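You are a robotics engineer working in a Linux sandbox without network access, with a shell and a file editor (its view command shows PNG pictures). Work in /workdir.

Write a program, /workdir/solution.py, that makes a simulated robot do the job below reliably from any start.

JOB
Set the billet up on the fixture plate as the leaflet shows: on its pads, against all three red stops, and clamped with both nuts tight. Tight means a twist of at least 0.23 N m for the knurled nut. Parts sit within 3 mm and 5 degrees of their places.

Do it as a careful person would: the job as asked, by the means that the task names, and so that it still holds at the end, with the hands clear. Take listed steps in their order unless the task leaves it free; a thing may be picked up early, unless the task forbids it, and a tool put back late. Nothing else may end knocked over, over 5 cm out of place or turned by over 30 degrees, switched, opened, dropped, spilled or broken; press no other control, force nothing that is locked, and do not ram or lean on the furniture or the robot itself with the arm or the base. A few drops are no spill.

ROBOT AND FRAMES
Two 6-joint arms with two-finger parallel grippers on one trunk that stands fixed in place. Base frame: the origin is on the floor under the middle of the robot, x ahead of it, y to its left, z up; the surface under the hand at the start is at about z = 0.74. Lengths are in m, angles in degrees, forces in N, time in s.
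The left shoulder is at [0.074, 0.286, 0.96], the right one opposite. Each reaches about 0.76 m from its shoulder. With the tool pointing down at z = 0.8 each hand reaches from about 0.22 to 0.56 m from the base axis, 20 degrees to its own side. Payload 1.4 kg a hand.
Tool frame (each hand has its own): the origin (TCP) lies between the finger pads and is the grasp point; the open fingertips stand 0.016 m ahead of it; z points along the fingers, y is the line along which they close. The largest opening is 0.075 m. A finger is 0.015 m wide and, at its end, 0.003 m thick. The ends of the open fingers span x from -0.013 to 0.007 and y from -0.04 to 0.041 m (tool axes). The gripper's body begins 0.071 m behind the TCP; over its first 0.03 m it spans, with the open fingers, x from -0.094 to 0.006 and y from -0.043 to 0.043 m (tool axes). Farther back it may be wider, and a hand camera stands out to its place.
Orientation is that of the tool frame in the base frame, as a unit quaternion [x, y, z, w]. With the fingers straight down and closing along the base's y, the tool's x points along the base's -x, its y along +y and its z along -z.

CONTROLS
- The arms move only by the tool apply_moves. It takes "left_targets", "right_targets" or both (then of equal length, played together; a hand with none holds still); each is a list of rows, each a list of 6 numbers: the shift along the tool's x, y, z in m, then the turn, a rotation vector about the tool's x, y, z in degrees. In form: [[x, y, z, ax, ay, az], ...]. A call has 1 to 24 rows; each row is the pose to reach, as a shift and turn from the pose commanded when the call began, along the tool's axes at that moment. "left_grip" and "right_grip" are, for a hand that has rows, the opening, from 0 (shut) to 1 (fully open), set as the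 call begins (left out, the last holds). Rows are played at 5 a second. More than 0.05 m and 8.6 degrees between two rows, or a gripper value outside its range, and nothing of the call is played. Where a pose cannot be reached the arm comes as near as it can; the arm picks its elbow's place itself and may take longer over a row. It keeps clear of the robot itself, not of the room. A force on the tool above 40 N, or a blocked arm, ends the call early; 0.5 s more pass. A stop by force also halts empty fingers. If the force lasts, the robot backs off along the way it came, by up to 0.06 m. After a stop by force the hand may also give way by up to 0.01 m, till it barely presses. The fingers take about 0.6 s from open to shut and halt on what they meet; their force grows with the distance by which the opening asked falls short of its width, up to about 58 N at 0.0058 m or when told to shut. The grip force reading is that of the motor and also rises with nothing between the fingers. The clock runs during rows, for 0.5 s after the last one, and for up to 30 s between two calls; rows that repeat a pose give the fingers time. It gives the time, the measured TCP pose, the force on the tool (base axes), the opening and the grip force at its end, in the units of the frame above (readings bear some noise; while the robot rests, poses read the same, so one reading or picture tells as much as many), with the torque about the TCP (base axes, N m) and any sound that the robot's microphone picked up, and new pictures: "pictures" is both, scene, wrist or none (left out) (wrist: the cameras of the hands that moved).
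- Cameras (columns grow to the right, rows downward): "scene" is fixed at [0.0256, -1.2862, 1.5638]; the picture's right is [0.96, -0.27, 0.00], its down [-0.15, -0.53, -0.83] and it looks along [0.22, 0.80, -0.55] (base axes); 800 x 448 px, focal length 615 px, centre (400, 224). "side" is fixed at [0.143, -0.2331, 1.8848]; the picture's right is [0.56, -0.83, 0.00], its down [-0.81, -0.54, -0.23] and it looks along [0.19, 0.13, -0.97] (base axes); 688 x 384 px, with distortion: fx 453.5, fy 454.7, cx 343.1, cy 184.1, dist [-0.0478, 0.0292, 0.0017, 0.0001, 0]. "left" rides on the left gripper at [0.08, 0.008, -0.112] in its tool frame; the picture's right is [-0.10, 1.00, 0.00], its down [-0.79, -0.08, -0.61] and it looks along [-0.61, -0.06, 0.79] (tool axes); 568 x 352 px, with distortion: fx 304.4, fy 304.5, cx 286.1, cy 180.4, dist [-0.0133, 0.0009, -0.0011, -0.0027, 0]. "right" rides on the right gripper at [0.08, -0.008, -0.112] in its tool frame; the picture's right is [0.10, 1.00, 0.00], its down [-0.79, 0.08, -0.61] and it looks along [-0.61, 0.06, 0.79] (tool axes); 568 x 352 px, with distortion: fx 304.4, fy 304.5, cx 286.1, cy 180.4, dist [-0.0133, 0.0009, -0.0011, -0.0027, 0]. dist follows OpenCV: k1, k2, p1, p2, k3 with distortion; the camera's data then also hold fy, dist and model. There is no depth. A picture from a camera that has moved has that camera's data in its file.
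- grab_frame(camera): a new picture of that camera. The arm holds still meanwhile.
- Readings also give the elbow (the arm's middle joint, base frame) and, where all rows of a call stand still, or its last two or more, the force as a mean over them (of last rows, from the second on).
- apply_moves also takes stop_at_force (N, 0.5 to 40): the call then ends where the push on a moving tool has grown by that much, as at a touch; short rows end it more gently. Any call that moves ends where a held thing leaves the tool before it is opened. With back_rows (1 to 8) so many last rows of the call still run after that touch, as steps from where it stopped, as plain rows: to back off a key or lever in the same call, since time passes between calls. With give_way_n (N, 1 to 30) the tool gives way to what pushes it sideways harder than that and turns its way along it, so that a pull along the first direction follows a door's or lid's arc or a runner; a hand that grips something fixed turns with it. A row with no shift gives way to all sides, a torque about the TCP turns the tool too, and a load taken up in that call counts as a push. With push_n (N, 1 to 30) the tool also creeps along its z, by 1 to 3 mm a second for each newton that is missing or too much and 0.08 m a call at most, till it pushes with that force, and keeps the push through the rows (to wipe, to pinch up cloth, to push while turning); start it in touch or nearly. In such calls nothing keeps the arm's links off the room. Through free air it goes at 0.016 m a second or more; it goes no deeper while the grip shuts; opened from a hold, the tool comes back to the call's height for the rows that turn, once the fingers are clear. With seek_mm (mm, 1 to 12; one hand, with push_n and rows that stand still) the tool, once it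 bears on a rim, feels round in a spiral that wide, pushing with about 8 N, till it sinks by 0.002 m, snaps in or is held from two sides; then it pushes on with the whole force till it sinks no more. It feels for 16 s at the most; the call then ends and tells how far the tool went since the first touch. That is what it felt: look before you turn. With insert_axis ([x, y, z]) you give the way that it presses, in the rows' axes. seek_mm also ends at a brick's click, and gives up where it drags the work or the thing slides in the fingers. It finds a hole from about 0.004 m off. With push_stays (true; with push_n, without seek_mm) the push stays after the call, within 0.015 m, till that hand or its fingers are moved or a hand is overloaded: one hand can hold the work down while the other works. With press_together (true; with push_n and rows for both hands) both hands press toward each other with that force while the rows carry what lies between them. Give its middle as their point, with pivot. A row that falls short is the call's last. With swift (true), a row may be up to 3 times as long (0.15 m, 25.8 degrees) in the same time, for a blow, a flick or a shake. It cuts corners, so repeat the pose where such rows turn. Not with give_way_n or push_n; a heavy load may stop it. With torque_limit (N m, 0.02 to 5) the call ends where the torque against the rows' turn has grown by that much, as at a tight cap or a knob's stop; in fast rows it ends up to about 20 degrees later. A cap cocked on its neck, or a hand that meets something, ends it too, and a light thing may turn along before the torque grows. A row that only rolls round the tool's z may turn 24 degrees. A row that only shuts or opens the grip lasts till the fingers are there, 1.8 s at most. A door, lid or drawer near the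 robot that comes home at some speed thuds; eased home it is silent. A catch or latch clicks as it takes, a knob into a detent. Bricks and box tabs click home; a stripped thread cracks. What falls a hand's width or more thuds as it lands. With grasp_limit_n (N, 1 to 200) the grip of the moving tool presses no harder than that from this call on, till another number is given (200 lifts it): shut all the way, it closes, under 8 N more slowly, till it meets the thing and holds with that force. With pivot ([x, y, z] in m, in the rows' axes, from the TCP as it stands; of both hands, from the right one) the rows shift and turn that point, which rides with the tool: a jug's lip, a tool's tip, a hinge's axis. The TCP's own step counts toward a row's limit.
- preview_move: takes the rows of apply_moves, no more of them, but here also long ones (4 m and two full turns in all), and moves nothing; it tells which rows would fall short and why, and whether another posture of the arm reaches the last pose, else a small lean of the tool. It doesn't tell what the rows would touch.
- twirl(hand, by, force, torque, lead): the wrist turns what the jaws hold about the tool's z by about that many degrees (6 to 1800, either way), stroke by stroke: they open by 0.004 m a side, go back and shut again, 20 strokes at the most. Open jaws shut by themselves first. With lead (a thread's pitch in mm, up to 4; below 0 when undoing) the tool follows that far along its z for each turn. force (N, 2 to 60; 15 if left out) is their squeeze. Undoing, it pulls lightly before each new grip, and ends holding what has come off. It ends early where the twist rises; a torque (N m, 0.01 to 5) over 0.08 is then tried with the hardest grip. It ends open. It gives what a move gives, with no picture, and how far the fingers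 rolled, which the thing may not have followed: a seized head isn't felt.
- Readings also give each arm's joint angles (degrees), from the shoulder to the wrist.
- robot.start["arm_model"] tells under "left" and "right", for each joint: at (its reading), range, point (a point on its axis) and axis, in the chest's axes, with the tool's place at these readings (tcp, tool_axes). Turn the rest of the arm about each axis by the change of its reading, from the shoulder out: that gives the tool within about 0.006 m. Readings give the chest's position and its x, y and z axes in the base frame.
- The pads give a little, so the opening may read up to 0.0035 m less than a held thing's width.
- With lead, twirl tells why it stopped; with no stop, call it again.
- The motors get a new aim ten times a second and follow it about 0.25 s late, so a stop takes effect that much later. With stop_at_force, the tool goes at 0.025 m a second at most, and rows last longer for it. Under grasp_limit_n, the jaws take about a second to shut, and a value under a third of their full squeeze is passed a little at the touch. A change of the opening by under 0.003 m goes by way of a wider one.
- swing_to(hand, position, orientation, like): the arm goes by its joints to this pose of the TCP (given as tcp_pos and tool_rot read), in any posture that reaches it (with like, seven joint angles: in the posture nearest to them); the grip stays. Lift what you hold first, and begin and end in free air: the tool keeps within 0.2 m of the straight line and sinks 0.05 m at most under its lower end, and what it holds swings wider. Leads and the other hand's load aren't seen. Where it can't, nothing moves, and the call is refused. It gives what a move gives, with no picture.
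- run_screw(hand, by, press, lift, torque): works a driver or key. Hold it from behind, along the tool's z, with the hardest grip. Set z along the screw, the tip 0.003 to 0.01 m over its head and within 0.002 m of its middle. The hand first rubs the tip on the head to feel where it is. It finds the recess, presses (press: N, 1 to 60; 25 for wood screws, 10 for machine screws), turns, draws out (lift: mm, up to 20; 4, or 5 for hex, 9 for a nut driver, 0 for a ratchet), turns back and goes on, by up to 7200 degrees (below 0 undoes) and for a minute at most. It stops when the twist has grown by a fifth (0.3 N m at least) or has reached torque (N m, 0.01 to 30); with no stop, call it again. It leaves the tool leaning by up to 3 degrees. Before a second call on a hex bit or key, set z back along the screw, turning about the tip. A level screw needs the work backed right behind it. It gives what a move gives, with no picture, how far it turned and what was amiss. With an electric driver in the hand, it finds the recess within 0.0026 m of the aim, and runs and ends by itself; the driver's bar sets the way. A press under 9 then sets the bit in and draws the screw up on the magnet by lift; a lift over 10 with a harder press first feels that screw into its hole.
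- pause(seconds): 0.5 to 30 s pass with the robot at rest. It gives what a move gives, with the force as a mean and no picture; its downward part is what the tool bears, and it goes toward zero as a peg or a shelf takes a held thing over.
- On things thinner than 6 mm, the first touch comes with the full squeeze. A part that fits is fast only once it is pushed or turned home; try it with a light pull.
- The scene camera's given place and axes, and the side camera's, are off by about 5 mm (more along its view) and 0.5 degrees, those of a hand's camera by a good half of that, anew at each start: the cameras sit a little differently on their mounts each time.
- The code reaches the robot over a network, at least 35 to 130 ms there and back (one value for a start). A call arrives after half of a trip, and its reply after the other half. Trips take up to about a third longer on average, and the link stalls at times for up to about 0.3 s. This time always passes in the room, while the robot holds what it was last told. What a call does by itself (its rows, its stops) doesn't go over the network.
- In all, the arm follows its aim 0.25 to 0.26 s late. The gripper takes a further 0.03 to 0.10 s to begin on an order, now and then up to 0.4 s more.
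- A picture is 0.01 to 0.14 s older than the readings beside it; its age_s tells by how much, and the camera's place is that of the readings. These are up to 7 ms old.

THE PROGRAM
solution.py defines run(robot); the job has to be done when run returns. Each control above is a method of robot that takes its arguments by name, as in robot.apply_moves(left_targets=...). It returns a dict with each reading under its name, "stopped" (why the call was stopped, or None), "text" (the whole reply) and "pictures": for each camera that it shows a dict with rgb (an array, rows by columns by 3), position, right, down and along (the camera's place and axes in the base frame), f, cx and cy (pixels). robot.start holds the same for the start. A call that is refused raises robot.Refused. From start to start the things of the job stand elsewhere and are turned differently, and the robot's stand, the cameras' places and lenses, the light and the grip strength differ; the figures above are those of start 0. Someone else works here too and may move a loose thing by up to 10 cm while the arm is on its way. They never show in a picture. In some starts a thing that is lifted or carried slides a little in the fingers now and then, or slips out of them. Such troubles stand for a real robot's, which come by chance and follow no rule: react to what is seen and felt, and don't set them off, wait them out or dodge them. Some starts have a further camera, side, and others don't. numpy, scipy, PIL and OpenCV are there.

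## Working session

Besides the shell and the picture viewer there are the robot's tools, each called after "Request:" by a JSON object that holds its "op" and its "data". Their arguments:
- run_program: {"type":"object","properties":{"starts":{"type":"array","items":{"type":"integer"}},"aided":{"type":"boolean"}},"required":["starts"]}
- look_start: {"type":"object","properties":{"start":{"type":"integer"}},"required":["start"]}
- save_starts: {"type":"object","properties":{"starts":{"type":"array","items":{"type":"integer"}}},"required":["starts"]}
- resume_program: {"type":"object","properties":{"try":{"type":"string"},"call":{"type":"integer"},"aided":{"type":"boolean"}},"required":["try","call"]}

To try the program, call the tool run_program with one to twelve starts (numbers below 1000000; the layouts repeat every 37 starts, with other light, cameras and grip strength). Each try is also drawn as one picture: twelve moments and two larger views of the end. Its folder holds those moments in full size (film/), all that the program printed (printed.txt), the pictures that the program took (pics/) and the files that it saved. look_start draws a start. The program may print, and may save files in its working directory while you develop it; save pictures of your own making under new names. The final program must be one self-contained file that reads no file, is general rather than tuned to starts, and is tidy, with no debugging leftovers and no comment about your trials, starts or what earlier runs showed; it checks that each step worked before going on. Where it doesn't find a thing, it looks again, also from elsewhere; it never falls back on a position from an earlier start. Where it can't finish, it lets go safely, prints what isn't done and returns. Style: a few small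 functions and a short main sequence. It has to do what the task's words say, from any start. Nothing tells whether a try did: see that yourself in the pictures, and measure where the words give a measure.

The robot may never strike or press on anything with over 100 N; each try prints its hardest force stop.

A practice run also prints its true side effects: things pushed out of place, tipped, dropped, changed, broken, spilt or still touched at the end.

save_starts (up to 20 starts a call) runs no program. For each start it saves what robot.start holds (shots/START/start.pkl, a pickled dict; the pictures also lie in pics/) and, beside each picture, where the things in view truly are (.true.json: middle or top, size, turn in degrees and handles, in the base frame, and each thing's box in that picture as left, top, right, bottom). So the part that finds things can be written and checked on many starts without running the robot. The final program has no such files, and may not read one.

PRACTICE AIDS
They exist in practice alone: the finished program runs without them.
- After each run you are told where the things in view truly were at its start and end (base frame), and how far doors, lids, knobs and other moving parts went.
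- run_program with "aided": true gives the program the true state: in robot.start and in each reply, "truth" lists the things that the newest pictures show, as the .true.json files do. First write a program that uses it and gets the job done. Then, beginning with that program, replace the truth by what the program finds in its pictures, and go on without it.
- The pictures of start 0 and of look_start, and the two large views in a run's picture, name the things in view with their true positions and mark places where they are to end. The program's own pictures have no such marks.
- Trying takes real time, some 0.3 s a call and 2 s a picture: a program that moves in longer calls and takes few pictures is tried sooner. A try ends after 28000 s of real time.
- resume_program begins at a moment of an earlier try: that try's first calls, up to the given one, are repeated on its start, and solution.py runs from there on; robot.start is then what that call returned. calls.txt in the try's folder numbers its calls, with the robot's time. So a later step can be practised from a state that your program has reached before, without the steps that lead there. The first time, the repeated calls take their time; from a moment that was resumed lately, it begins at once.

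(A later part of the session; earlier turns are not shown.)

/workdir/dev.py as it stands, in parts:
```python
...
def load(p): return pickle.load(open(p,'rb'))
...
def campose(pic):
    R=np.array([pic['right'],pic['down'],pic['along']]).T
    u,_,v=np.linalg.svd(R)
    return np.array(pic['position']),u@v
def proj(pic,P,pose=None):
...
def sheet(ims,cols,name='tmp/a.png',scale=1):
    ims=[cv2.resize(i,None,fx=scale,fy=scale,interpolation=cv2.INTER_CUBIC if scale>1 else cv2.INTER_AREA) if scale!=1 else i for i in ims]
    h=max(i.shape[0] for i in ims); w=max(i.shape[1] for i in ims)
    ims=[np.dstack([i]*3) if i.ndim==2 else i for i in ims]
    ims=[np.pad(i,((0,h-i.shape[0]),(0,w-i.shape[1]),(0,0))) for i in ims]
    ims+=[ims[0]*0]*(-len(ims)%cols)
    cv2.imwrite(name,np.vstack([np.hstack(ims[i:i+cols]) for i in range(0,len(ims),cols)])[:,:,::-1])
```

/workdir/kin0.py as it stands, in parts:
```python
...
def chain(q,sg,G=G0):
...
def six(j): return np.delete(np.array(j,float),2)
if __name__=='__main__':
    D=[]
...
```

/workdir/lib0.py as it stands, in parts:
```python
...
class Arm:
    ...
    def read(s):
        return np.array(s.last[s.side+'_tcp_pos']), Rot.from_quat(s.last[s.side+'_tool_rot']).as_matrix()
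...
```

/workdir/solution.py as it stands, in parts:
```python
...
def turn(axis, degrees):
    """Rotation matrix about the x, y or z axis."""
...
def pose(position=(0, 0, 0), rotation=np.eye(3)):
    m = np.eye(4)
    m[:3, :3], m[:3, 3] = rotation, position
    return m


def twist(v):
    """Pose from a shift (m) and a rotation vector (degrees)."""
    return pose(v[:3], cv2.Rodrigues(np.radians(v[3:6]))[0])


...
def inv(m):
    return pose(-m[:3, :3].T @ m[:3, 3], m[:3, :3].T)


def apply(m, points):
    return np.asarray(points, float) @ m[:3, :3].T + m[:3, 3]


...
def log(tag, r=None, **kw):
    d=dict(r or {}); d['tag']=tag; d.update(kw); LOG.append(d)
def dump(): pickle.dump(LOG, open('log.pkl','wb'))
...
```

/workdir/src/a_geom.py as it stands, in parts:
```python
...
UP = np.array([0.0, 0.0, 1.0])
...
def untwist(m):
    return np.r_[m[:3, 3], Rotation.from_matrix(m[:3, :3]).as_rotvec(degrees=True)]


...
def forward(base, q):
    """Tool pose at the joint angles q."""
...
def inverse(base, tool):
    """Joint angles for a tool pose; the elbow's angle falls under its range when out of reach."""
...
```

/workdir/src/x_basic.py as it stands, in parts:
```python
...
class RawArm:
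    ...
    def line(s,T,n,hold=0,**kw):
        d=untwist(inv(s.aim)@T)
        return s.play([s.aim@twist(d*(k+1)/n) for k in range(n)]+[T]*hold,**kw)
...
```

Request:
{"op": "run_program", "data": {"starts": [2,7,23,13], "aided": true}}

```text
start 2: the program ran to its end; ended at 201 s after 80 calls; force stops 0; side effects: none; picture: runs/008_start2/film.png
truly, at the start (base frame, m): rest pad middle [0.39, 0.355, 0.753], turned 75.0 degrees; rest pad middle [0.449, 0.186, 0.76], turned -13.0 degrees; rest pad middle [0.426, 0.116, 0.753], turned 58.0 degrees; stop pin middle [0.366, 0.14, 0.762], turned 38.0 degrees; stop pin middle [0.371, 0.061, 0.762], turned -113.0 degrees; stop pin middle [0.663, 0.061, 0.762], turned 68.0 degrees; heel pillar middle [0.614, 0.066, 0.769], turned -94.0 degrees; heel pillar middle [0.378, 0.248, 0.769], turned 55.0 degrees; flat billet middle [0.605, -0.152, 0.755], turned 111.0 degrees; strap clamp middle [0.356, -0.319, 0.746], turned -112.0 degrees; clamp washer middle [0.579, -0.289, 0.76], turned -119.0 degrees; strap clamp middle [0.428, -0.456, 0.746], turned -21.0 degrees; clamp washer middle [0.552, -0.338, 0.76], turned -119.0 degrees; knurled nut middle [0.429, -0.337, 0.75], turned -11.0 degrees; knurled nut middle [0.707, -0.367, 0.75], turned 22.0 degrees; locator rack middle [0.503, 0.261, 0.75], turned -73.0 degrees
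truly, at the end (base frame, m): rest pad middle [0.39, 0.355, 0.753], turned 75.0 degrees; rest pad middle [0.449, 0.186, 0.76], turned -13.0 degrees; rest pad middle [0.426, 0.116, 0.753], turned 58.0 degrees; stop pin middle [0.366, 0.14, 0.762], turned 38.0 degrees; stop pin middle [0.371, 0.061, 0.762], turned -113.0 degrees; stop pin middle [0.663, 0.061, 0.762], turned 68.0 degrees; heel pillar middle [0.614, 0.066, 0.769], turned -94.0 degrees; heel pillar middle [0.378, 0.248, 0.769], turned 55.0 degrees; flat billet middle [0.605, -0.152, 0.755], turned 111.0 degrees; strap clamp middle [0.356, -0.319, 0.746], turned -112.0 degrees; clamp washer middle [0.579, -0.289, 0.76], turned -119.0 degrees; strap clamp middle [0.428, -0.456, 0.746], turned -21.0 degrees; clamp washer middle [0.552, -0.338, 0.76], turned -119.0 degrees; knurled nut middle [0.429, -0.337, 0.75], turned -11.0 degrees; knurled nut middle [0.707, -0.367, 0.75], turned 22.0 degrees; locator rack middle [0.503, 0.261, 0.75], turned -73.0 degrees

start 7: the program ran to its end; ended at 212 s after 82 calls; force stops 0; side effects: none; picture: runs/008_start7/film.png
truly, at the start (base frame, m): rest pad middle [0.209, 0.132, 0.753], turned -158.0 degrees; rest pad middle [0.292, 0.149, 0.761], turned -92.0 degrees; rest pad middle [0.244, 0.023, 0.753], turned 10.0 degrees; stop pin middle [0.296, 0.029, 0.762], turned 171.0 degrees; stop pin middle [0.188, 0.04, 0.762], turned 137.0 degrees; stop pin middle [0.437, -0.017, 0.762], turned 132.0 degrees; heel pillar middle [0.459, 0.065, 0.769], turned 152.0 degrees; heel pillar middle [0.512, -0.001, 0.769], turned 174.0 degrees; flat billet middle [0.469, -0.236, 0.755], turned 66.0 degrees; strap clamp middle [0.28, -0.355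, 0.746], turned -47.0 degrees; clamp washer middle [0.454, -0.366, 0.76], turned -95.0 degrees; strap clamp middle [0.226, -0.462, 0.746], turned -28.0 degrees; clamp washer middle [0.449, -0.422, 0.76], turned -95.0 degrees; knurled nut middle [0.355, -0.479, 0.75], turned -135.0 degrees; knurled nut middle [0.325, -0.608, 0.75], turned -11.0 degrees; locator rack middle [0.342, 0.148, 0.75], turned -92.0 degrees
truly, at the end (base frame, m): rest pad middle [0.209, 0.132, 0.753], turned -158.0 degrees; rest pad middle [0.292, 0.149, 0.761], turned -92.0 degrees; rest pad middle [0.244, 0.023, 0.753], turned 10.0 degrees; stop pin middle [0.296, 0.029, 0.762], turned 171.0 degrees; stop pin middle [0.188, 0.04, 0.762], turned 137.0 degrees; stop pin middle [0.437, -0.017, 0.762], turned 132.0 degrees; heel pillar middle [0.459, 0.065, 0.769], turned 152.0 degrees; heel pillar middle [0.512, -0.001, 0.769], turned 174.0 degrees; flat billet middle [0.469, -0.236, 0.755], turned 66.0 degrees; strap clamp middle [0.28, -0.355, 0.746], turned -47.0 degrees; clamp washer middle [0.454, -0.366, 0.76], turned -95.0 degrees; strap clamp middle [0.226, -0.462, 0.746], turned -28.0 degrees; clamp washer middle [0.449, -0.422, 0.76], turned -95.0 degrees; knurled nut middle [0.355, -0.479, 0.75], turned -135.0 degrees; knurled nut middle [0.325, -0.608, 0.75], turned -11.0 degrees; washer stand middle [0.452, -0.394, 0.751], turned -95.0 degrees

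start 23: the program ran to its end; ended at 175 s after 79 calls; force stops 0; side effects: none; picture: runs/008_start23/film.png
truly, at the start (base frame, m): rest pad middle [0.43, 0.289, 0.753], turned 137.0 degrees; rest pad middle [0.399, 0.236, 0.753], turned -58.0 degrees; rest pad middle [0.381, 0.184, 0.753], turned 17.0 degrees; stop pin middle [0.401, 0.119, 0.762], turned 83.0 degrees; stop pin middle [0.425, -0.161, 0.762], turned 2.0 degrees; stop pin middle [0.502, 0.08, 0.762], turned -156.0 degrees; heel pillar middle [0.762, 0.086, 0.769], turned 72.0 degrees; heel pillar middle [0.387, -0.104, 0.769], turned -116.0 degrees; flat billet middle [0.651, -0.076, 0.755], turned -53.0 degrees; strap clamp middle [0.521, -0.439, 0.746], turned 145.0 degrees; clamp washer middle [0.664, -0.236, 0.76], turned -109.0 degrees; strap clamp middle [0.416, -0.381, 0.746], turned 115.0 degrees; clamp washer middle [0.645, -0.289, 0.76], turned -109.0 degrees; knurled nut middle [0.53, -0.281, 0.75], turned 162.0 degrees; knurled nut middle [0.515, -0.358, 0.75], turned -31.0 degrees; locator rack middle [0.54, 0.19, 0.75], turned -90.0 degrees
truly, at the end (base frame, m): rest pad middle [0.43, 0.289, 0.753], turned 137.0 degrees; rest pad middle [0.399, 0.236, 0.753], turned -58.0 degrees; rest pad middle [0.381, 0.184, 0.753], turned 17.0 degrees; stop pin middle [0.401, 0.119, 0.762], turned 83.0 degrees; stop pin middle [0.425, -0.161, 0.762], turned 2.0 degrees; stop pin middle [0.502, 0.08, 0.762], turned -156.0 degrees; heel pillar middle [0.762, 0.086, 0.769], turned 72.0 degrees; heel pillar middle [0.387, -0.104, 0.769], turned -116.0 degrees; flat billet middle [0.651, -0.076, 0.755], turned -53.0 degrees; strap clamp middle [0.521, -0.439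, 0.746], turned 145.0 degrees; clamp washer middle [0.664, -0.236, 0.76], turned -109.0 degrees; strap clamp middle [0.416, -0.381, 0.746], turned 115.0 degrees; clamp washer middle [0.645, -0.289, 0.76], turned -109.0 degrees; knurled nut middle [0.53, -0.281, 0.75], turned 162.0 degrees; knurled nut middle [0.515, -0.358, 0.75], turned -31.0 degrees; locator rack middle [0.54, 0.19, 0.75], turned -90.0 degrees

start 13: the program ran to its end; ended at 217 s after 84 calls; force stops 0; side effects: none; picture: runs/008_start13/film.png
truly, at the start (base frame, m): rest pad middle [0.454, 0.408, 0.753], turned -140.0 degrees; rest pad middle [0.484, 0.217, 0.753], turned 93.0 degrees; rest pad middle [0.487, 0.109, 0.753], turned 128.0 degrees; stop pin middle [0.285, 0.357, 0.762], turned -40.0 degrees; stop pin middle [0.236, 0.05, 0.762], turned 60.0 degrees; stop pin middle [0.498, 0.421, 0.762], turned -14.0 degrees; heel pillar middle [0.499, 0.175, 0.769], turned 72.0 degrees; heel pillar middle [0.256, 0.2, 0.769], turned -118.0 degrees; flat billet middle [0.523, 0.008, 0.755], turned 55.0 degrees; strap clamp middle [0.351, -0.412, 0.746], turned -4.0 degrees; clamp washer middle [0.593, -0.268, 0.76], turned -88.0 degrees; strap clamp middle [0.296, -0.22, 0.746], turned -169.0 degrees; clamp washer middle [0.595, -0.324, 0.76], turned -88.0 degrees; knurled nut middle [0.532, -0.093, 0.75], turned -154.0 degrees; knurled nut middle [0.553, -0.203, 0.75], turned -40.0 degrees; locator rack middle [0.39, 0.29, 0.75], turned -90.0 degrees
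truly, at the end (base frame, m): rest pad middle [0.454, 0.408, 0.753], turned -140.0 degrees; rest pad middle [0.484, 0.217, 0.753], turned 93.0 degrees; rest pad middle [0.487, 0.109, 0.753], turned 128.0 degrees; stop pin middle [0.285, 0.357, 0.762], turned -40.0 degrees; stop pin middle [0.236, 0.05, 0.762], turned 60.0 degrees; stop pin middle [0.498, 0.421, 0.762], turned -14.0 degrees; heel pillar middle [0.499, 0.175, 0.769], turned 72.0 degrees; heel pillar middle [0.256, 0.2, 0.769], turned -118.0 degrees; flat billet middle [0.523, 0.008, 0.755], turned 55.0 degrees; strap clamp middle [0.351, -0.412, 0.746], turned -4.0 degrees; clamp washer middle [0.593, -0.268, 0.76], turned -88.0 degrees; strap clamp middle [0.296, -0.22, 0.746], turned -169.0 degrees; clamp washer middle [0.595, -0.324, 0.76], turned -88.0 degrees; knurled nut middle [0.532, -0.093, 0.75], turned -154.0 degrees; knurled nut middle [0.553, -0.203, 0.75], turned -40.0 degrees; locator rack middle [0.39, 0.29, 0.75], turned -90.0 degrees
```

```bash
cd /workdir
cat > src/b_view.py <<'EOF'


# ---------------------------------------------------------------- pictures and the plate

TABLE, PLATE_TOP, PITCH = 0.74, 0.76, 0.02
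PAD_HOLES = [(0.0, -0.04), (0.02, 0.04), (-0.02, 0.04)]
STOP_HOLES = [(0.04, -0.04), (0.04, 0.02), (0.0, 0.06)]
HEEL_HOLES = [(0.0, -0.12), (0.0, 0.12)]
STUDS = [(0.0, -0.08), (0.0, 0.08)]
BOLTS = list(itertools.product((-0.06, 0.06), (-0.14, 0.14)))
GRID = [(round(i * PITCH, 2), round(j * PITCH, 2)) for i in range(-3, 4) for j in range(-7, 8)]
PLUGS = np.array([p for p in GRID if p not in PAD_HOLES + STOP_HOLES + HEEL_HOLES + STUDS + BOLTS])


def blur(image, sigma):
    return cv2.GaussianBlur(image, (0, 0), sigma)


class View:
    """One undistorted picture with the pose of its camera."""

    def __init__(self, picture):
        self.lens = np.array([[picture["f"], 0, picture["cx"]], [0, picture.get("fy", picture["f"]), picture["cy"]], [0, 0, 1.0]])
        self.rgb = cv2.undistort(np.ascontiguousarray(picture["rgb"]), self.lens, np.array(picture.get("dist", np.zeros(5)), float))
        axes = Rotation.from_matrix(np.transpose([picture["right"], picture["down"], picture["along"]]))
        self.pose = pose(picture["position"], axes.as_matrix())
        red, green, blue = cv2.split(np.log(self.rgb.astype(np.float32) + 12))
        self.light, self.green, self.warm = (red + green + blue) / 3, green - (red + blue) / 2, red - blue

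    def project(self, points, camera=None):
        local = apply(inv(self.pose if camera is None else camera), points) @ self.lens.T
        return local[..., :2] / np.maximum(local[..., 2:], 1e-3)

    def at_height(self, pixels, z):
        """Where the rays through these pixels meet the level z."""
        rays = np.insert(np.asarray(pixels, float), 2, 1, axis=-1) @ np.linalg.inv(self.lens).T @ self.pose[:3, :3].T
        return self.pose[:3, 3] + rays * (z - self.pose[2, 3]) / np.minimum(rays[..., 2:], -1e-3)

    def flat(self, image, frame, half, step, camera=None):
        """The image as it lies on the x-y plane of `frame`; NaN where the camera does not see it."""
        m = inv(self.pose if camera is None else camera) @ frame
        warp = self.lens @ m[:3, [1, 0, 3]] @ [[step, 0, -half[1]], [0, step, -half[0]], [0, 0, 1]]
        rows, columns = (round(2 * h / step) + 1 for h in half)
        out = cv2.warpPerspective(image, warp, (columns, rows), flags=cv2.INTER_LINEAR | cv2.WARP_INVERSE_MAP, borderValue=np.nan)
        out[warp[2, 0] * np.arange(columns) + warp[2, 1] * np.arange(rows)[:, None] + warp[2, 2] < 0.01] = np.nan
        return out


def guess_plate(view):
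    """Rough pose of the plate from its pattern of plugs and rings, and how well that matched."""
    step, centre, half = 0.002, np.array([0.42, -0.05, PLATE_TOP]), np.array([0.26, 0.36])
    warm = np.nan_to_num(view.flat(view.warm, pose(centre), half, step))
    warm = np.clip(blur(warm, 1.5) - blur(warm, 5), -0.1, 0.3)
    found = []
    for yaw in range(-24, 25, 3):
        pattern = np.zeros((121, 181), np.float32)
        for points, value, radius in ((PLUGS, -0.15, 2), (PAD_HOLES + STOP_HOLES, 1, 4)):
            for x, y in np.array(points) @ turn("z", yaw)[:2, :2].T / step:
                cv2.circle(pattern, (round(y) + 90, round(x) + 60), radius, value, -1)
        match = cv2.filter2D(warm, -1, blur(pattern, 1.5) - blur(pattern, 5))
        spot = np.array(np.unravel_index(match.argmax(), match.shape)) * step - half
        found.append((match.max(), pose(centre + [*spot, 0], turn("z", yaw))))
    return max(found, key=lambda f: f[0])


def find_plugs(view, plate, camera, search):
    """The blue plugs seen within `search` of where they are expected: their places and pixels."""
    step, half = 0.0005, np.array([0.08, 0.16])
    cold = -view.flat(view.warm, plate, half, step, camera)
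    radius = np.hypot(*np.mgrid[-16:17, -16:17]) * step
    disc, area = np.clip((0.00475 - radius) / step, 0, 1), 1.0 * (radius < 0.008)
    rim = area * (radius > 0.005)
    hidden = cv2.filter2D(np.isnan(cold).astype(np.float32), -1, area) > 0.5
    cold = blur(np.nan_to_num(cold), 1.5)
    match = cv2.filter2D(cold, -1, disc / disc.sum() - rim / rim.sum())
    mean, square = (cv2.filter2D(c, -1, area / area.sum()) for c in (cold, cold**2))
    clean = ~hidden & (match > 0.03) & (match**2 > 2.5 * (square - mean**2))
    n, places, seen = round(search / step), [], []
    for plug in PLUGS:
        i, j = np.round((plug + half) / step).astype(int)
        window = match[i - n:i + n + 1, j - n:j + n + 1]
        a, b = np.unravel_index(window.argmax(), window.shape)
        if 0 < a < 2 * n and 0 < b < 2 * n and clean[i + a - n, j + b - n]:
            peak = [(s[0] - s[2]) / (2 * (s[0] - 2 * s[1] + s[2]) - 1e-9) for s in (window[a - 1:a + 2, b], window[a, b - 1:b + 2])]
            places.append([*plug, 0])
            seen.append([*(plug + (np.array([a, b]) - n + peak) * step), 0])
    places, seen = (apply(plate, np.reshape(p, (-1, 3))) for p in (places, seen))
    return places, view.project(seen, camera)


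def sight_plate(view, plate, searches=(0.006, 0.003), doubt=(0.003, 0.5)):
    """The camera's pose as the plate's plugs tell it, and their number; (None, 0) with too few."""
    pivot = pose([0, 0, 0.14])
    moved = lambda v: view.pose @ pivot @ twist(v) @ inv(pivot)
    change, scale = np.zeros(6), np.repeat(doubt, 3)
    for search in searches:
        places, pixels = find_plugs(view, plate, moved(change), search)
        if len(places) < 6:
            return None, 0
        for noise in (1.5, 0.3):
            fit = least_squares(lambda v: np.r_[(view.project(places, moved(v)) - pixels).ravel() / noise, v / scale],
                                change, loss="cauchy", x_scale=scale, ftol=1e-4)
            change = fit.x
    good = np.sum(np.hypot(*fit.fun[:-6].reshape(-1, 2).T) < 2.5)
    return (moved(change), good) if good >= max(6, 0.7 * len(places)) else (None, 0)
EOF
cat > an3.py <<'EOF'
import sys,time,pickle
for f in ('a_geom','b_view'): exec(open(f'src/{f}.py').read())
from dev import load
for st in (2,7,23,13):
    L=load(f'runs/008_start{st}/log.pkl'); out=[]; t=time.time(); sc=[]
    for r in L[1:]:
        s=r['tag']; v=View(r['pictures'][s])
        score,P=guess_plate(v)
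        cam,n=sight_plate(v,P,(.008,.006,.003),(.03,6))
        sc.append((round(score),n))
        if n>=20:
            T=pose(r[s+'_tcp_pos'],Rotation.from_quat(r[s+'_tool_rot']).as_matrix())
            out.append((s,T,v.pose,inv(P)@cam,n,r['aim']))
    print(st,len(out),time.time()-t,sum(r['short'] for r in L[1:]),sorted((a,int(b)) for a,b in sc)[:14])
    pickle.dump(out,open(f'tmp/cal{st}.pkl','wb'))
EOF
python3 an3.py
```

```text
2 72 13.817471742630005 0 [(12, 46), (23, 67), (24, 46), (24, 63), (25, 69), (26, 72), (26, 75), (27, 46), (27, 53), (27, 54), (27, 74), (28, 48), (28, 68), (28, 72)]
7 72 12.935581684112549 0 [(15, 55), (18, 53), (21, 55), (22, 51), (26, 52), (27, 45), (27, 66), (28, 73), (29, 47), (29, 55), (29, 67), (29, 73), (29, 77), (29, 79)]
23 72 12.637067317962646 0 [(26, 43), (28, 53), (29, 53), (29, 55), (29, 76), (31, 50), (31, 57), (32, 58), (32, 61), (35, 59), (35, 63), (35, 63), (35, 76), (35, 85)]
13 69 12.53680419921875 0 [(15, 0), (20, 0), (20, 0), (20, 51), (23, 43), (23, 52), (23, 65), (23, 68), (24, 66), (24, 75), (24, 79), (26, 61), (26, 63), (26, 68)]
```

```bash
cd /workdir; cat > fit1.py <<'EOF'
import sys,time,pickle
for f in ('a_geom','b_view'): exec(open(f'src/{f}.py').read())
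from dev import load
np.set_printoptions(precision=2,suppress=True,linewidth=220)
import kin0
def grav(q):
    J=np.array([q[0],q[1],q[2],q[3],q[4]+90,q[5]])
    p,R,Js=kin0.chain(J,-1)
    ms=[(1,1.5,(Js[1][0]+Js[2][0])/2),(2,1.0,(Js[2][0]+Js[3][0])/2),(3,.47,Js[3][0]+R[:,2]*.05),(4,.4,Js[4][0]+R[:,2]*.03),(5,.7,Js[4][0]+R@[.0,0,.08])]
    return np.array([sum(m*np.cross(c-Js[i][0],[0,0,-9.8])@Js[i][1] for k,m,c in ms if k>=i) for i in range(6)])
def jac(b,q,piv):
    T=forward(b,q); J=[]
    for i in range(6):
        d=np.zeros(6); d[i]=1e-3; T2=forward(b,q+d)
        J.append(np.r_[(apply(T2@inv(T),piv)-piv)*1000,Rotation.from_matrix(T2[:3,:3]@T[:3,:3].T).as_rotvec(degrees=True)]*1e3)
    return np.array(J).T
def prep(st):
    D=[];prev={}
    for s,T,cam,rel,n,aim in load(f'tmp/cal{st}.pkl'):
        b=np.array([.06,.3 if s=='left' else -.3,.96]); q=inverse(b,T)
        D.append(dict(s=s,b=b,q=q,T=T,cam=cam,rel=rel,g=grav(q),dq=np.sign(q-prev.get(s,q)),lag=q-inverse(b,aim))); prev[s]=q
    return D
FE={'off':lambda d:np.ones(6),'g':lambda d:d['g'],'sg':lambda d:np.tanh(d['g']/.05),'dq':lambda d:d['dq'],'lin':lambda d:np.radians(d['q']-[0,40,60,50,0,0]),
    's1':lambda d:np.sin(np.radians(d['q'])),'c1':lambda d:np.cos(np.radians(d['q'])),'s2':lambda d:np.sin(2*np.radians(d['q'])),'c2':lambda d:np.cos(2*np.radians(d['q']))}
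def fit(D,fe,verbose=False):
    n=6+6*len(fe); x=np.r_[.4,-.05,0,0,np.zeros(2*n)]; W=np.array([1,1,1,4,4,4.])
    F=[np.array([FE[f](d) for f in fe]) for d in D]
    pri=np.r_[0,0,0,300,np.tile(np.r_[[.15]*3,[1.5]*3,np.repeat([.1 if f=='off' else .4 for f in fe],6)],2)]
    w=np.ones(len(D))
    for it in range(5):
        A=[];r=[]
        P=pose([x[0],x[1],.76+x[3]],turn('z',x[2]))
        for d,f in zip(D,F):
            o=4+(n if d['s']=='left' else 0); v=x[o:o+n]
            q=d['q']+(v[6:].reshape(-1,6)*f).sum(0)
            T=forward(d['b'],q); C=T@inv(d['T'])@d['cam']; C=pose(T[:3,:3]@v[:3]/1000)@C@twist(np.r_[0,0,0,v[3:6]])
            M=P@d['rel']; pc,pm=apply(C,[0,0,.14]),apply(M,[0,0,.14])
            r.append(np.r_[(pc-pm)*1000,Rotation.from_matrix(C[:3,:3]@M[:3,:3].T).as_rotvec(degrees=True)])
            a=np.zeros((6,len(x))); J=jac(d['b'],q,pc)
            a[0,0]=a[1,1]=a[2,3]=-1000; a[:3,2]=-np.cross(UP,pm-P[:3,3])*1000*np.pi/180; a[5,2]=-1
            a[:3,o:o+3]=T[:3,:3]; a[3:,o+3:o+6]=C[:3,:3]; a[:3,o+3:o+6]=np.cross(C[:3,:3].T,pc-C[:3,3]).T*1000*np.pi/180
            a[:,o+6:o+n]=np.hstack([J*ff for ff in f]); A.append(a)
        r=np.array(r);A=np.array(A)
        if it>1: w=1/np.sqrt(1+(np.linalg.norm(r*W,axis=1)/4)**2)
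        x=x-np.linalg.lstsq(np.vstack([(A*W[:,None]*w[:,None,None]).reshape(-1,len(x)),np.diag(pri)]),np.r_[(r*W*w[:,None]).ravel(),pri*x],rcond=None)[0]
    good=np.linalg.norm(r*W,axis=1)<12
    print('  ',fe,'out',(~good).sum(),'rms',r[good].std(0),'plate',(x[:4]*[1000,1000,1,1000]))
    if verbose:
        for o in (4,4+n): print('      mount',x[o:o+6],*[f'\n         {f} {v}' for f,v in zip(fe,x[o+6:o+n].reshape(-1,6))])
    return x,r
if __name__=='__main__':
  for st in (2,7,23,13):
    D=prep(st); print(st)
    fit(D,['off'],False)
    for fe in (['off','g'],['off','lin'],['off','sg'],['off','g','sg'],['off','g','sg','dq'],['off','g','sg','dq','s1','c1'],['off','g','sg','dq','s2','c2']): fit(D,fe,st in(2,23) and fe==['off','g','sg','dq'])
EOF
python3 fit1.py
```

```text
2
   ['off'] out 0 rms [0.7  0.87 1.   0.14 0.12 0.14] plate [466.71 -53.1   -0.71   3.92]
   ['off', 'g'] out 0 rms [0.65 0.79 0.89 0.12 0.09 0.14] plate [464.94 -53.42  -0.78   5.79]
   ['off', 'lin'] out 0 rms [0.67 0.71 0.88 0.12 0.1  0.13] plate [465.41 -53.02  -0.76   7.89]
   ['off', 'sg'] out 0 rms [0.67 0.89 0.97 0.14 0.1  0.14] plate [467.06 -53.    -0.7    3.65]
   ['off', 'g', 'sg'] out 0 rms [0.64 0.79 0.9  0.12 0.08 0.14] plate [464.91 -53.48  -0.78   5.71]
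   ['off', 'g', 'sg', 'dq'] out 0 rms [0.51 0.49 0.84 0.12 0.08 0.1 ] plate [465.45 -53.51  -0.75   6.92]
      mount [ 1.45 -2.41 -4.8  -0.43  0.15  0.19] 
         off [-1.33 -0.69  2.59  1.71 -0.94  2.8 ] 
         g [ 0.    0.07 -0.43  0.63 -0.66 -0.  ] 
         sg [ 0.   -0.04  0.16  0.04  0.09 -0.  ] 
         dq [-0.09 -0.04  0.01 -0.02 -0.03 -0.07]
      mount [ 3.51 -2.6  -4.52 -0.04  0.02  0.08] 
         off [-1.23 -0.2  -0.58  0.63 -2.87 -3.73] 
         g [ 0.    0.05  0.05  0.05 -0.61 -0.  ] 
         sg [ 0.   -0.01 -0.04  0.17  0.04 -0.  ] 
         dq [-0.13 -0.02  0.01 -0.02 -0.06 -0.05]
   ['off', 'g', 'sg', 'dq', 's1', 'c1'] out 0 rms [0.48 0.48 0.83 0.11 0.08 0.09] plate [465.12 -53.51  -0.76   7.02]
   ['off', 'g', 'sg', 'dq', 's2', 'c2'] out 0 rms [0.48 0.49 0.8  0.11 0.08 0.09] plate [465.1  -53.21  -0.74   6.97]
7
   ['off'] out 0 rms [1.24 1.   1.36 0.24 0.15 0.21] plate [ 313.18 -159.99   -2.29    1.46]
   ['off', 'g'] out 0 rms [1.1  0.9  1.27 0.21 0.13 0.21] plate [ 312.64 -159.9    -2.25    2.51]
   ['off', 'lin'] out 0 rms [1.06 0.79 1.31 0.2  0.14 0.21] plate [ 314.27 -158.18   -2.11    5.96]
   ['off', 'sg'] out 0 rms [1.11 0.97 1.35 0.23 0.12 0.21] plate [ 313.9  -159.63   -2.25    1.48]
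   ['off', 'g', 'sg'] out 0 rms [1.06 0.92 1.28 0.2  0.12 0.21] plate [ 312.67 -159.81   -2.25    2.79]
   ['off', 'g', 'sg', 'dq'] out 0 rms [0.72 0.72 1.22 0.19 0.11 0.17] plate [ 313.04 -159.75   -2.15    4.91]
   ['off', 'g', 'sg', 'dq', 's1', 'c1'] out 0 rms [0.72 0.7  1.16 0.17 0.12 0.15] plate [ 313.92 -158.32   -2.01    4.72]
   ['off', 'g', 'sg', 'dq', 's2', 'c2'] out 0 rms [0.71 0.72 1.16 0.17 0.12 0.15] plate [ 314.05 -158.15   -1.99    5.11]
23
   ['off'] out 0 rms [0.67 0.88 0.87 0.14 0.13 0.15] plate [ 519.3  -106.73   -0.77    1.06]
   ['off', 'g'] out 0 rms [0.61 0.82 0.78 0.13 0.09 0.15] plate [ 518.26 -105.97   -0.71    2.82]
   ['off', 'lin'] out 0 rms [0.55 0.77 0.8  0.13 0.1  0.13] plate [ 518.92 -105.3    -0.63    4.41]
   ['off', 'sg'] out 0 rms [0.65 0.87 0.86 0.14 0.12 0.15] plate [ 519.5  -106.65   -0.75    0.89]
   ['off', 'g', 'sg'] out 0 rms [0.61 0.82 0.78 0.13 0.09 0.15] plate [ 518.29 -105.99   -0.71    2.7 ]
   ['off', 'g', 'sg', 'dq'] out 0 rms [0.53 0.6  0.75 0.12 0.09 0.1 ] plate [ 518.61 -105.51   -0.68    4.  ]
      mount [-4.58  1.41  0.2  -0.26  0.27  0.21] 
         off [-0.16 -0.38  0.09  0.45  1.68  1.01] 
         g [ 0.    0.04  0.06  0.26 -0.22 -0.  ] 
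         sg [ 0.   -0.02  0.01  0.06  0.    0.  ] 
         dq [-0.13 -0.05 -0.04 -0.02 -0.08 -0.07]
      mount [ 3.65 -2.53 -2.48  0.03  0.09  0.14] 
         off [-0.65 -0.31 -1.85 -0.2  -0.42 -0.14] 
         g [-0.    0.04  0.34  0.12 -0.07  0.  ] 
         sg [ 0.   -0.02 -0.12 -0.01 -0.    0.  ] 
         dq [-0.1  -0.03 -0.01 -0.   -0.07 -0.11]
   ['off', 'g', 'sg', 'dq', 's1', 'c1'] out 0 rms [0.44 0.59 0.74 0.11 0.09 0.09] plate [ 519.24 -105.17   -0.64    3.52]
   ['off', 'g', 'sg', 'dq', 's2', 'c2'] out 0 rms [0.44 0.59 0.73 0.11 0.09 0.09] plate [ 519.22 -105.25   -0.65    3.47]
13
   ['off'] out 0 rms [0.96 0.72 0.92 0.16 0.14 0.19] plate [368.    -5.65  -0.31   4.35]
   ['off', 'g'] out 0 rms [0.77 0.64 0.88 0.16 0.12 0.19] plate [367.53  -5.46  -0.28   4.08]
   ['off', 'lin'] out 0 rms [0.79 0.59 0.86 0.15 0.12 0.15] plate [368.33  -5.44  -0.32   7.64]
   ['off', 'sg'] out 0 rms [0.79 0.71 0.9  0.16 0.12 0.18] plate [368.59  -5.64  -0.32   3.56]
   ['off', 'g', 'sg'] out 0 rms [0.74 0.65 0.88 0.15 0.12 0.19] plate [367.58  -5.56  -0.3    4.02]
   ['off', 'g', 'sg', 'dq'] out 0 rms [0.58 0.49 0.87 0.14 0.1  0.12] plate [368.18  -5.45  -0.25   4.91]
   ['off', 'g', 'sg', 'dq', 's1', 'c1'] out 0 rms [0.56 0.47 0.83 0.13 0.1  0.11] plate [368.58  -5.66  -0.3    5.45]
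   ['off', 'g', 'sg', 'dq', 's2', 'c2'] out 0 rms [0.56 0.47 0.83 0.13 0.1  0.11] plate [368.56  -5.59  -0.3    5.76]
```

```bash
cd /workdir; cat > fit2.py <<'EOF'
from fit1 import *
import fit1
def test(D,fe,extra):
    # general: nonlinear LSQ with extras
    n=6+6*len(fe); W=np.array([1,1,1,4,4,4.])
    F=[np.array([FE[f](d) for f in fe]) for d in D]
    def res(x):
        P=pose([x[0],x[1],.76+x[3]],turn('z',x[2])@turn('x',x[-1])@turn('y',x[-2])); r=[]
        for d,f in zip(D,F):
            o=4+(n if d['s']=='left' else 0); v=x[o:o+n]
            q=d['q']+(v[6:].reshape(-1,6)*f).sum(0)
            T=forward(d['b'],q); C=T@inv(d['T'])@d['cam']; C=pose(T[:3,:3]@v[:3]/1000)@C@twist(np.r_[0,0,0,v[3:6]])
            rel=d['rel'].copy(); rel[:3,3]*=1+x[-3-(d['s']=='left')]/100
            M=P@rel; pc,pm=apply(C,[0,0,.14]),apply(M,[0,0,.14]); E=C[:3,:3]@M[:3,:3].T
            r.append(np.r_[(pc-pm)*1000,np.degrees([E[2,1]-E[1,2],E[0,2]-E[2,0],E[1,0]-E[0,1]])/2])
        return np.array(r)
    pri=np.r_[0,0,0,10,np.tile(np.r_[[.15]*3,[1.5]*3,np.repeat([.1 if f=='off' else .4 for f in fe],6)],2),[.1 if 's' in extra else 1000]*2,[.1 if 't' in extra else 1000]*2]
    s=least_squares(lambda x:np.r_[(res(x)*W).ravel(),pri*x],np.r_[.4,-.05,0,0,np.zeros(2*n+4)],method='lm',max_nfev=(2*n+9)*4)
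    x=s.x; r=res(x); print(extra,'rms',r.std(0),'plate',x[:4]*[1000,1000,1,1000],'scale,tilt',x[-4:],'mounts',x[4:7],x[4+n:7+n])
    return r
for st in (2,7,23,13):
    D=prep(st)
    r=test(D,['off','g','dq'],'s')
    if st==7:
        X=np.array([np.r_[d['q'],d['lag'],d['rel'][:3,3],d['rel'][:3,2],d['n'] if 'n' in d else 0] for d in D])
        for k in range(3): print(np.array([np.corrcoef(r[:,k],X[:,j])[0,1] for j in range(18)]))
EOF
time python3 fit2.py
```

```text
s rms [0.49 0.52 0.82 0.11 0.09 0.1 ] plate [465.08 -53.61  -0.78   8.62] scale,tilt [ 0.27 -0.11  0.    0.  ] mounts [ 1.34 -2.41 -5.  ] [ 3.74 -2.53 -5.98]
s rms [0.77 0.68 1.21 0.19 0.12 0.16] plate [ 313.22 -159.68   -2.13    5.36] scale,tilt [0.61 0.2  0.   0.  ] mounts [-1.63  1.19  1.56] [ 4.45  0.43 -9.94]
[ 0.05 -0.14 -0.03  0.15  0.06  0.08 -0.2   0.1   0.06  0.01  0.17  0.02 -0.48  0.18  0.41  0.32 -0.19 -0.04]
[-0.    0.12 -0.21  0.19  0.23  0.12 -0.16  0.05 -0.11  0.07 -0.15  0.    0.3   0.19  0.25 -0.25 -0.08  0.  ]
[ 0.04 -0.07  0.1  -0.14 -0.08 -0.01 -0.08  0.08 -0.05  0.05  0.23 -0.05 -0.23 -0.    0.12 -0.12  0.03 -0.27]
s rms [0.51 0.59 0.75 0.12 0.09 0.11] plate [ 518.35 -105.35   -0.68    4.86] scale,tilt [-0.21  0.2   0.   -0.  ] mounts [-4.31  1.43 -0.44] [ 3.26 -2.5  -2.29]
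s rms [0.59 0.49 0.85 0.14 0.11 0.12] plate [368.1   -5.67  -0.28   6.27] scale,tilt [ 0.64  0.09  0.   -0.  ] mounts [5.11 0.5  0.6 ] [ 0.15 -2.25 -2.62]
real	0m12.037s
user	0m11.999s
sys	0m0.076s
```

```bash
cd /workdir; cat > an4.py <<'EOF'
from fit1 import *
from dev import sheet
ims=[];M={}
for st in (2,7,23,13):
    L=load(f'runs/008_start{st}/log.pkl')
    for s in ('left','right'):
        vs=[View(r['pictures'][s]) for r in L if r['tag']==s]
        m=np.percentile([v.rgb for v in vs],70,axis=0).astype(np.uint8)
        r=[r for r in L if r['tag']==s]
        C=np.mean([untwist(inv(pose(a[s+'_tcp_pos'],Rotation.from_quat(a[s+'_tool_rot']).as_matrix()))@v.pose) for a,v in zip(r,vs)],0)
        print(s,C*[1000,1000,1000,1,1,1],vs[0].lens[0],vs[0].lens[1],r[0][s+'_opening'])
        M[st,s]=(m,twist(C),vs[0].lens)
        if st==2: ims.append(np.clip(m*1.8,0,255).astype(np.uint8)[100:])
pickle.dump(M,open('tmp/fingers.pkl','wb'))
sheet(ims,1,scale=2.4)
EOF
python3 an4.py
```

```text
left [  80.39    7.63 -111.18  -28.41  -31.35   91.76] [304.4   0.  286.1] [  0.  304.5 180.4] 0.075
right [  80.17   -7.65 -111.45  -30.59  -27.7    81.11] [304.4   0.  286.1] [  0.  304.5 180.4] 0.075
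left [  79.86    7.81 -110.95  -28.38  -31.38   91.75] [304.4   0.  286.1] [  0.  304.5 180.4] 0.0749
right [  80.12   -8.04 -111.37  -30.6   -27.69   81.13] [304.4   0.  286.1] [  0.  304.5 180.4] 0.0749
left [  80.      8.1  -111.02  -28.41  -31.4    91.76] [304.4   0.  286.1] [  0.  304.5 180.4] 0.0749
right [  79.89   -7.95 -111.35  -30.54  -27.72   81.13] [304.4   0.  286.1] [  0.  304.5 180.4] 0.0749
left [  79.84    7.84 -111.08  -28.51  -31.33   91.7 ] [304.4   0.  286.1] [  0.  304.5 180.4] 0.075
right [  80.2    -7.9  -111.47  -30.54  -27.71   81.02] [304.4   0.  286.1] [  0.  304.5 180.4] 0.075
```

View /workdir/tmp/a.png

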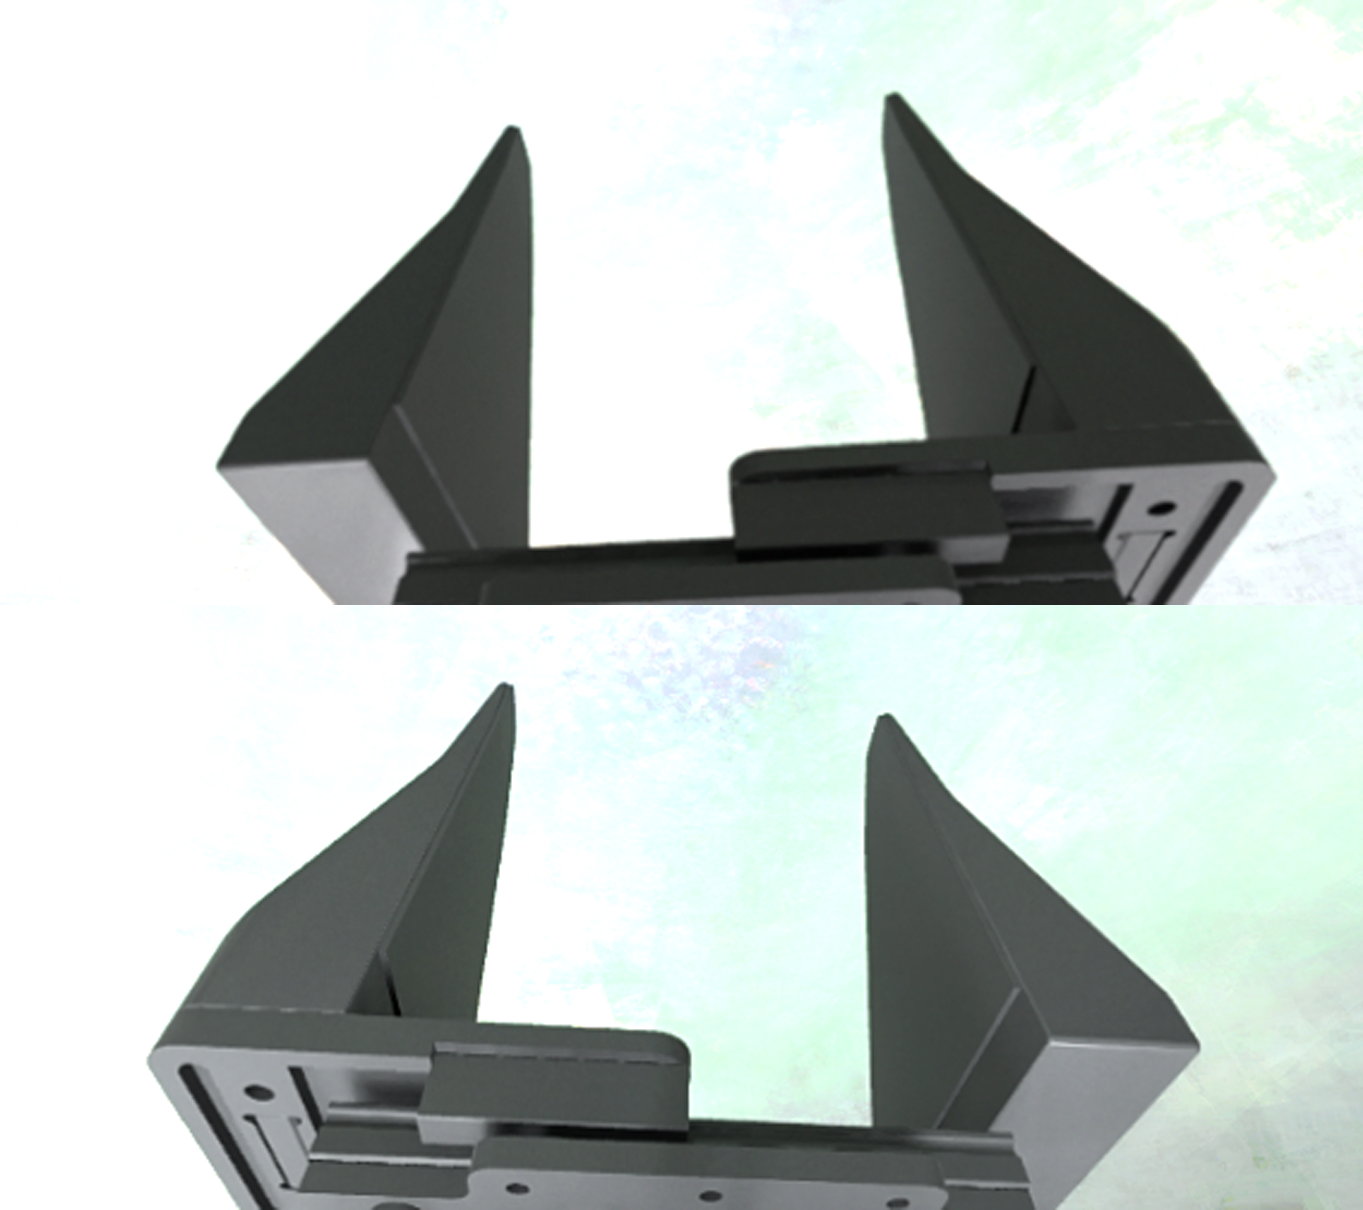

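```bash
cd /workdir; cat > an5.py <<'EOF'
from fit1 import *
M=load('tmp/fingers.pkl')
def tri(K,C,a,b):
    def f(p):
        L=apply(inv(C),[[p[0],-p[1],p[2]],[p[0],p[1],p[2]]])@K.T
        return (L[:,:2]/L[:,2:]-[a,b]).ravel()
    s=least_squares(f,[0,.04,0]); return s.x*1000,s.fun
def apexes(light,K,C,op=.075):
    out=[]
    for sg in (-1,1):
        L=apply(inv(C),[[.004,sg*(op/2+.001),.016],[0.004,sg*(op/2+.004),-.02]])@K.T; uv=L[:,:2]/L[:,2:]
        u,v=uv[0].round().astype(int); w=cv2.resize(light[v-24:v+24,u-24:u+24],None,fx=4,fy=4,interpolation=cv2.INTER_CUBIC)
        lo,hi=np.percentile(w,5),np.percentile(w,70)
        pts=np.argwhere(w<(lo+hi)/2)[:,::-1]; pts=(pts+.5)/4-.5+[u-24,v-24]
        d=(uv[0]-uv[1])/np.linalg.norm(uv[0]-uv[1]); t=pts@d
        out.append(pts[t>t.max()-2].mean(0))
    return out
def tips(K,C,a,b,half=.0387):
    def f(m):
        L=apply(inv(pose(m)@C),[[0,-half,0],[0,half,0]])@K.T
        return (L[:,:2]/L[:,2:]-[a,b]).ravel()
    s=least_squares(f,[0,0,0]); return -s.x*1000,s.fun
if __name__=='__main__':
  m,C,K=M[2,'left']; C=pose([.0035,-.0026,-.003])@C
  for n,a,b in (('A',(513,126),(893,93)),('B',(530,168),(882,143)),('C',(452,211),(967,171)),('D',(245,414),(1172,330)),('F',(397,403),(1034,365))):
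    g=lambda p:(np.array(p)+.5)/2.4-.5+[0,100]
    print(n,*tri(K,C,g(a),g(b)))
  for (st,s),(m,C,K) in M.items():
    print(st,s,*tips(K,C,*apexes(m.mean(2).astype(np.float32),K,C)))
  A={'left':[],'right':[]}
  for i in range(37):
    r=load(f'shots/{i}/start.pkl')
    for s in A:
        v=View(r['pictures'][s]); C=inv(pose(r[s+'_tcp_pos'],Rotation.from_quat(r[s+'_tool_rot']).as_matrix()))@v.pose
        x,e=tips(v.lens,C,*apexes(v.rgb.mean(2).astype(np.float32),v.lens,C))
        if np.abs(e).max()<1 and np.linalg.norm(x-[4,0,16])<12: A[s].append(x)
  for s in A: print(s,len(A[s]),np.mean(A[s],0),np.std(A[s],0))
EOF
python3 an5.py
```

```text
A [ 6.12 39.03 14.62] [-0.02 -0.22  0.02  0.21]
B [-0.93 35.93  8.25] [ 0.06  0.69 -0.05 -0.67]
C [ 0.59 48.38 -5.65] [-0.   -0.03  0.    0.03]
D [ 29.32  43.37 -70.55] [-0.35 -5.6   0.32  5.19]
F [  6.09  41.61 -54.07] [ 0.02  0.25 -0.01 -0.24]
2 left [ 1.89  2.44 17.72] [-0.02 -0.21  0.02  0.21]
2 right [ 4.57  2.02 19.61] [ 0.02 -0.22 -0.02  0.23]
7 left [ 1.19 -0.64 22.65] [-0.01 -0.15  0.01  0.14]
7 right [ 7.44 -1.34 13.78] [-0.    0.05  0.   -0.05]
23 left [ 1.59  2.6  18.68] [-0.   -0.01  0.    0.01]
23 right [ 9.95 -2.19 15.  ] [-0.01  0.09  0.01 -0.1 ]
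13 left [ 5.75  1.85 15.98] [-0.03 -0.41  0.03  0.4 ]
13 right [ 0.67 -0.68 14.1 ] [ 0.01 -0.08 -0.01  0.08]
left 8 [ 5.73  0.4  14.9 ] [2.52 1.82 2.18]
right 10 [ 3.84  0.02 16.86] [2.84 1.73 3.44]
```

```bash
cd /workdir; cat > an6.py <<'EOF'
from fit1 import *
from dev import sheet
m,C,K=load('tmp/fingers.pkl')[2,'left']; C=pose([.0038,-.0024,-.0024])@C
for n,a,y in (('B',(530,168),-.0375),('G',(528,547),-.0375),('G2',(531,300),-.0375),('B',(882,143),.0375),('G',(927,438),.0375),('F',(397,403),-.0375),('F',(1034,365),.0375)):
    uv=(np.array(a)+.5)/2.4-.5+[0,100]; d=C[:3,:3]@np.linalg.inv(K)@[*uv,1]; print(n,(C[:3,3]+d*(y-C[1,3])/d[1])*1000)
for n,a in (('C',(452,211)),('C',(967,171)),('D',(245,414)),('D',(1172,330)),('E',(217,466)),('E',(1277,477)),('rail',(735,455)),('edge',(370,460))):
    uv=(np.array(a)+.5)/2.4-.5+[0,100]; d=C[:3,:3]@np.linalg.inv(K)@[*uv,1]; print(n,(C[:3,3]+d*(.0065-C[0,3])/d[0])*1000)
obs={5:[((221,157),(1,-1,1)),((629,159),(1,1,1)),((222,171),(1,-1,0)),((626,187),(1,1,0))]}
ims=[]
for i in (0,5,1,25):
    v=View(load(f'shots/{i}/start.pkl')['pictures']['scene']); im=v.rgb.copy()
    P=np.array(list(itertools.product((-.06,.12),(-.36,.36),(.835,.895))))
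    U=v.project(P).round().astype(int)
    for a in range(8):
        for b in range(a):
            if bin(a^b).count('1')==1: cv2.line(im,tuple(U[a]),tuple(U[b]),(255,255,0),1)
    ims.append(im)
sheet(ims,2)
EOF
python3 an6.py
```

```text
B [ -4.   -37.5   14.34]
G [-47.56 -37.5  -46.18]
G2 [-21.53 -37.5   -7.93]
B [-4.64 37.5  14.05]
G [-36.85  37.5  -35.03]
F [ 12.97 -37.5  -58.46]
F [ 15.5   37.5  -60.58]
C [  6.5  -44.58 -12.38]
C [  6.5   45.67 -12.33]
D [  6.5  -62.43 -53.72]
D [  6.5   60.74 -49.45]
E [  6.5  -62.25 -61.48]
E [  6.5   61.09 -70.21]
rail [  6.5    3.29 -63.99]
edge [  6.5  -42.12 -61.87]
```

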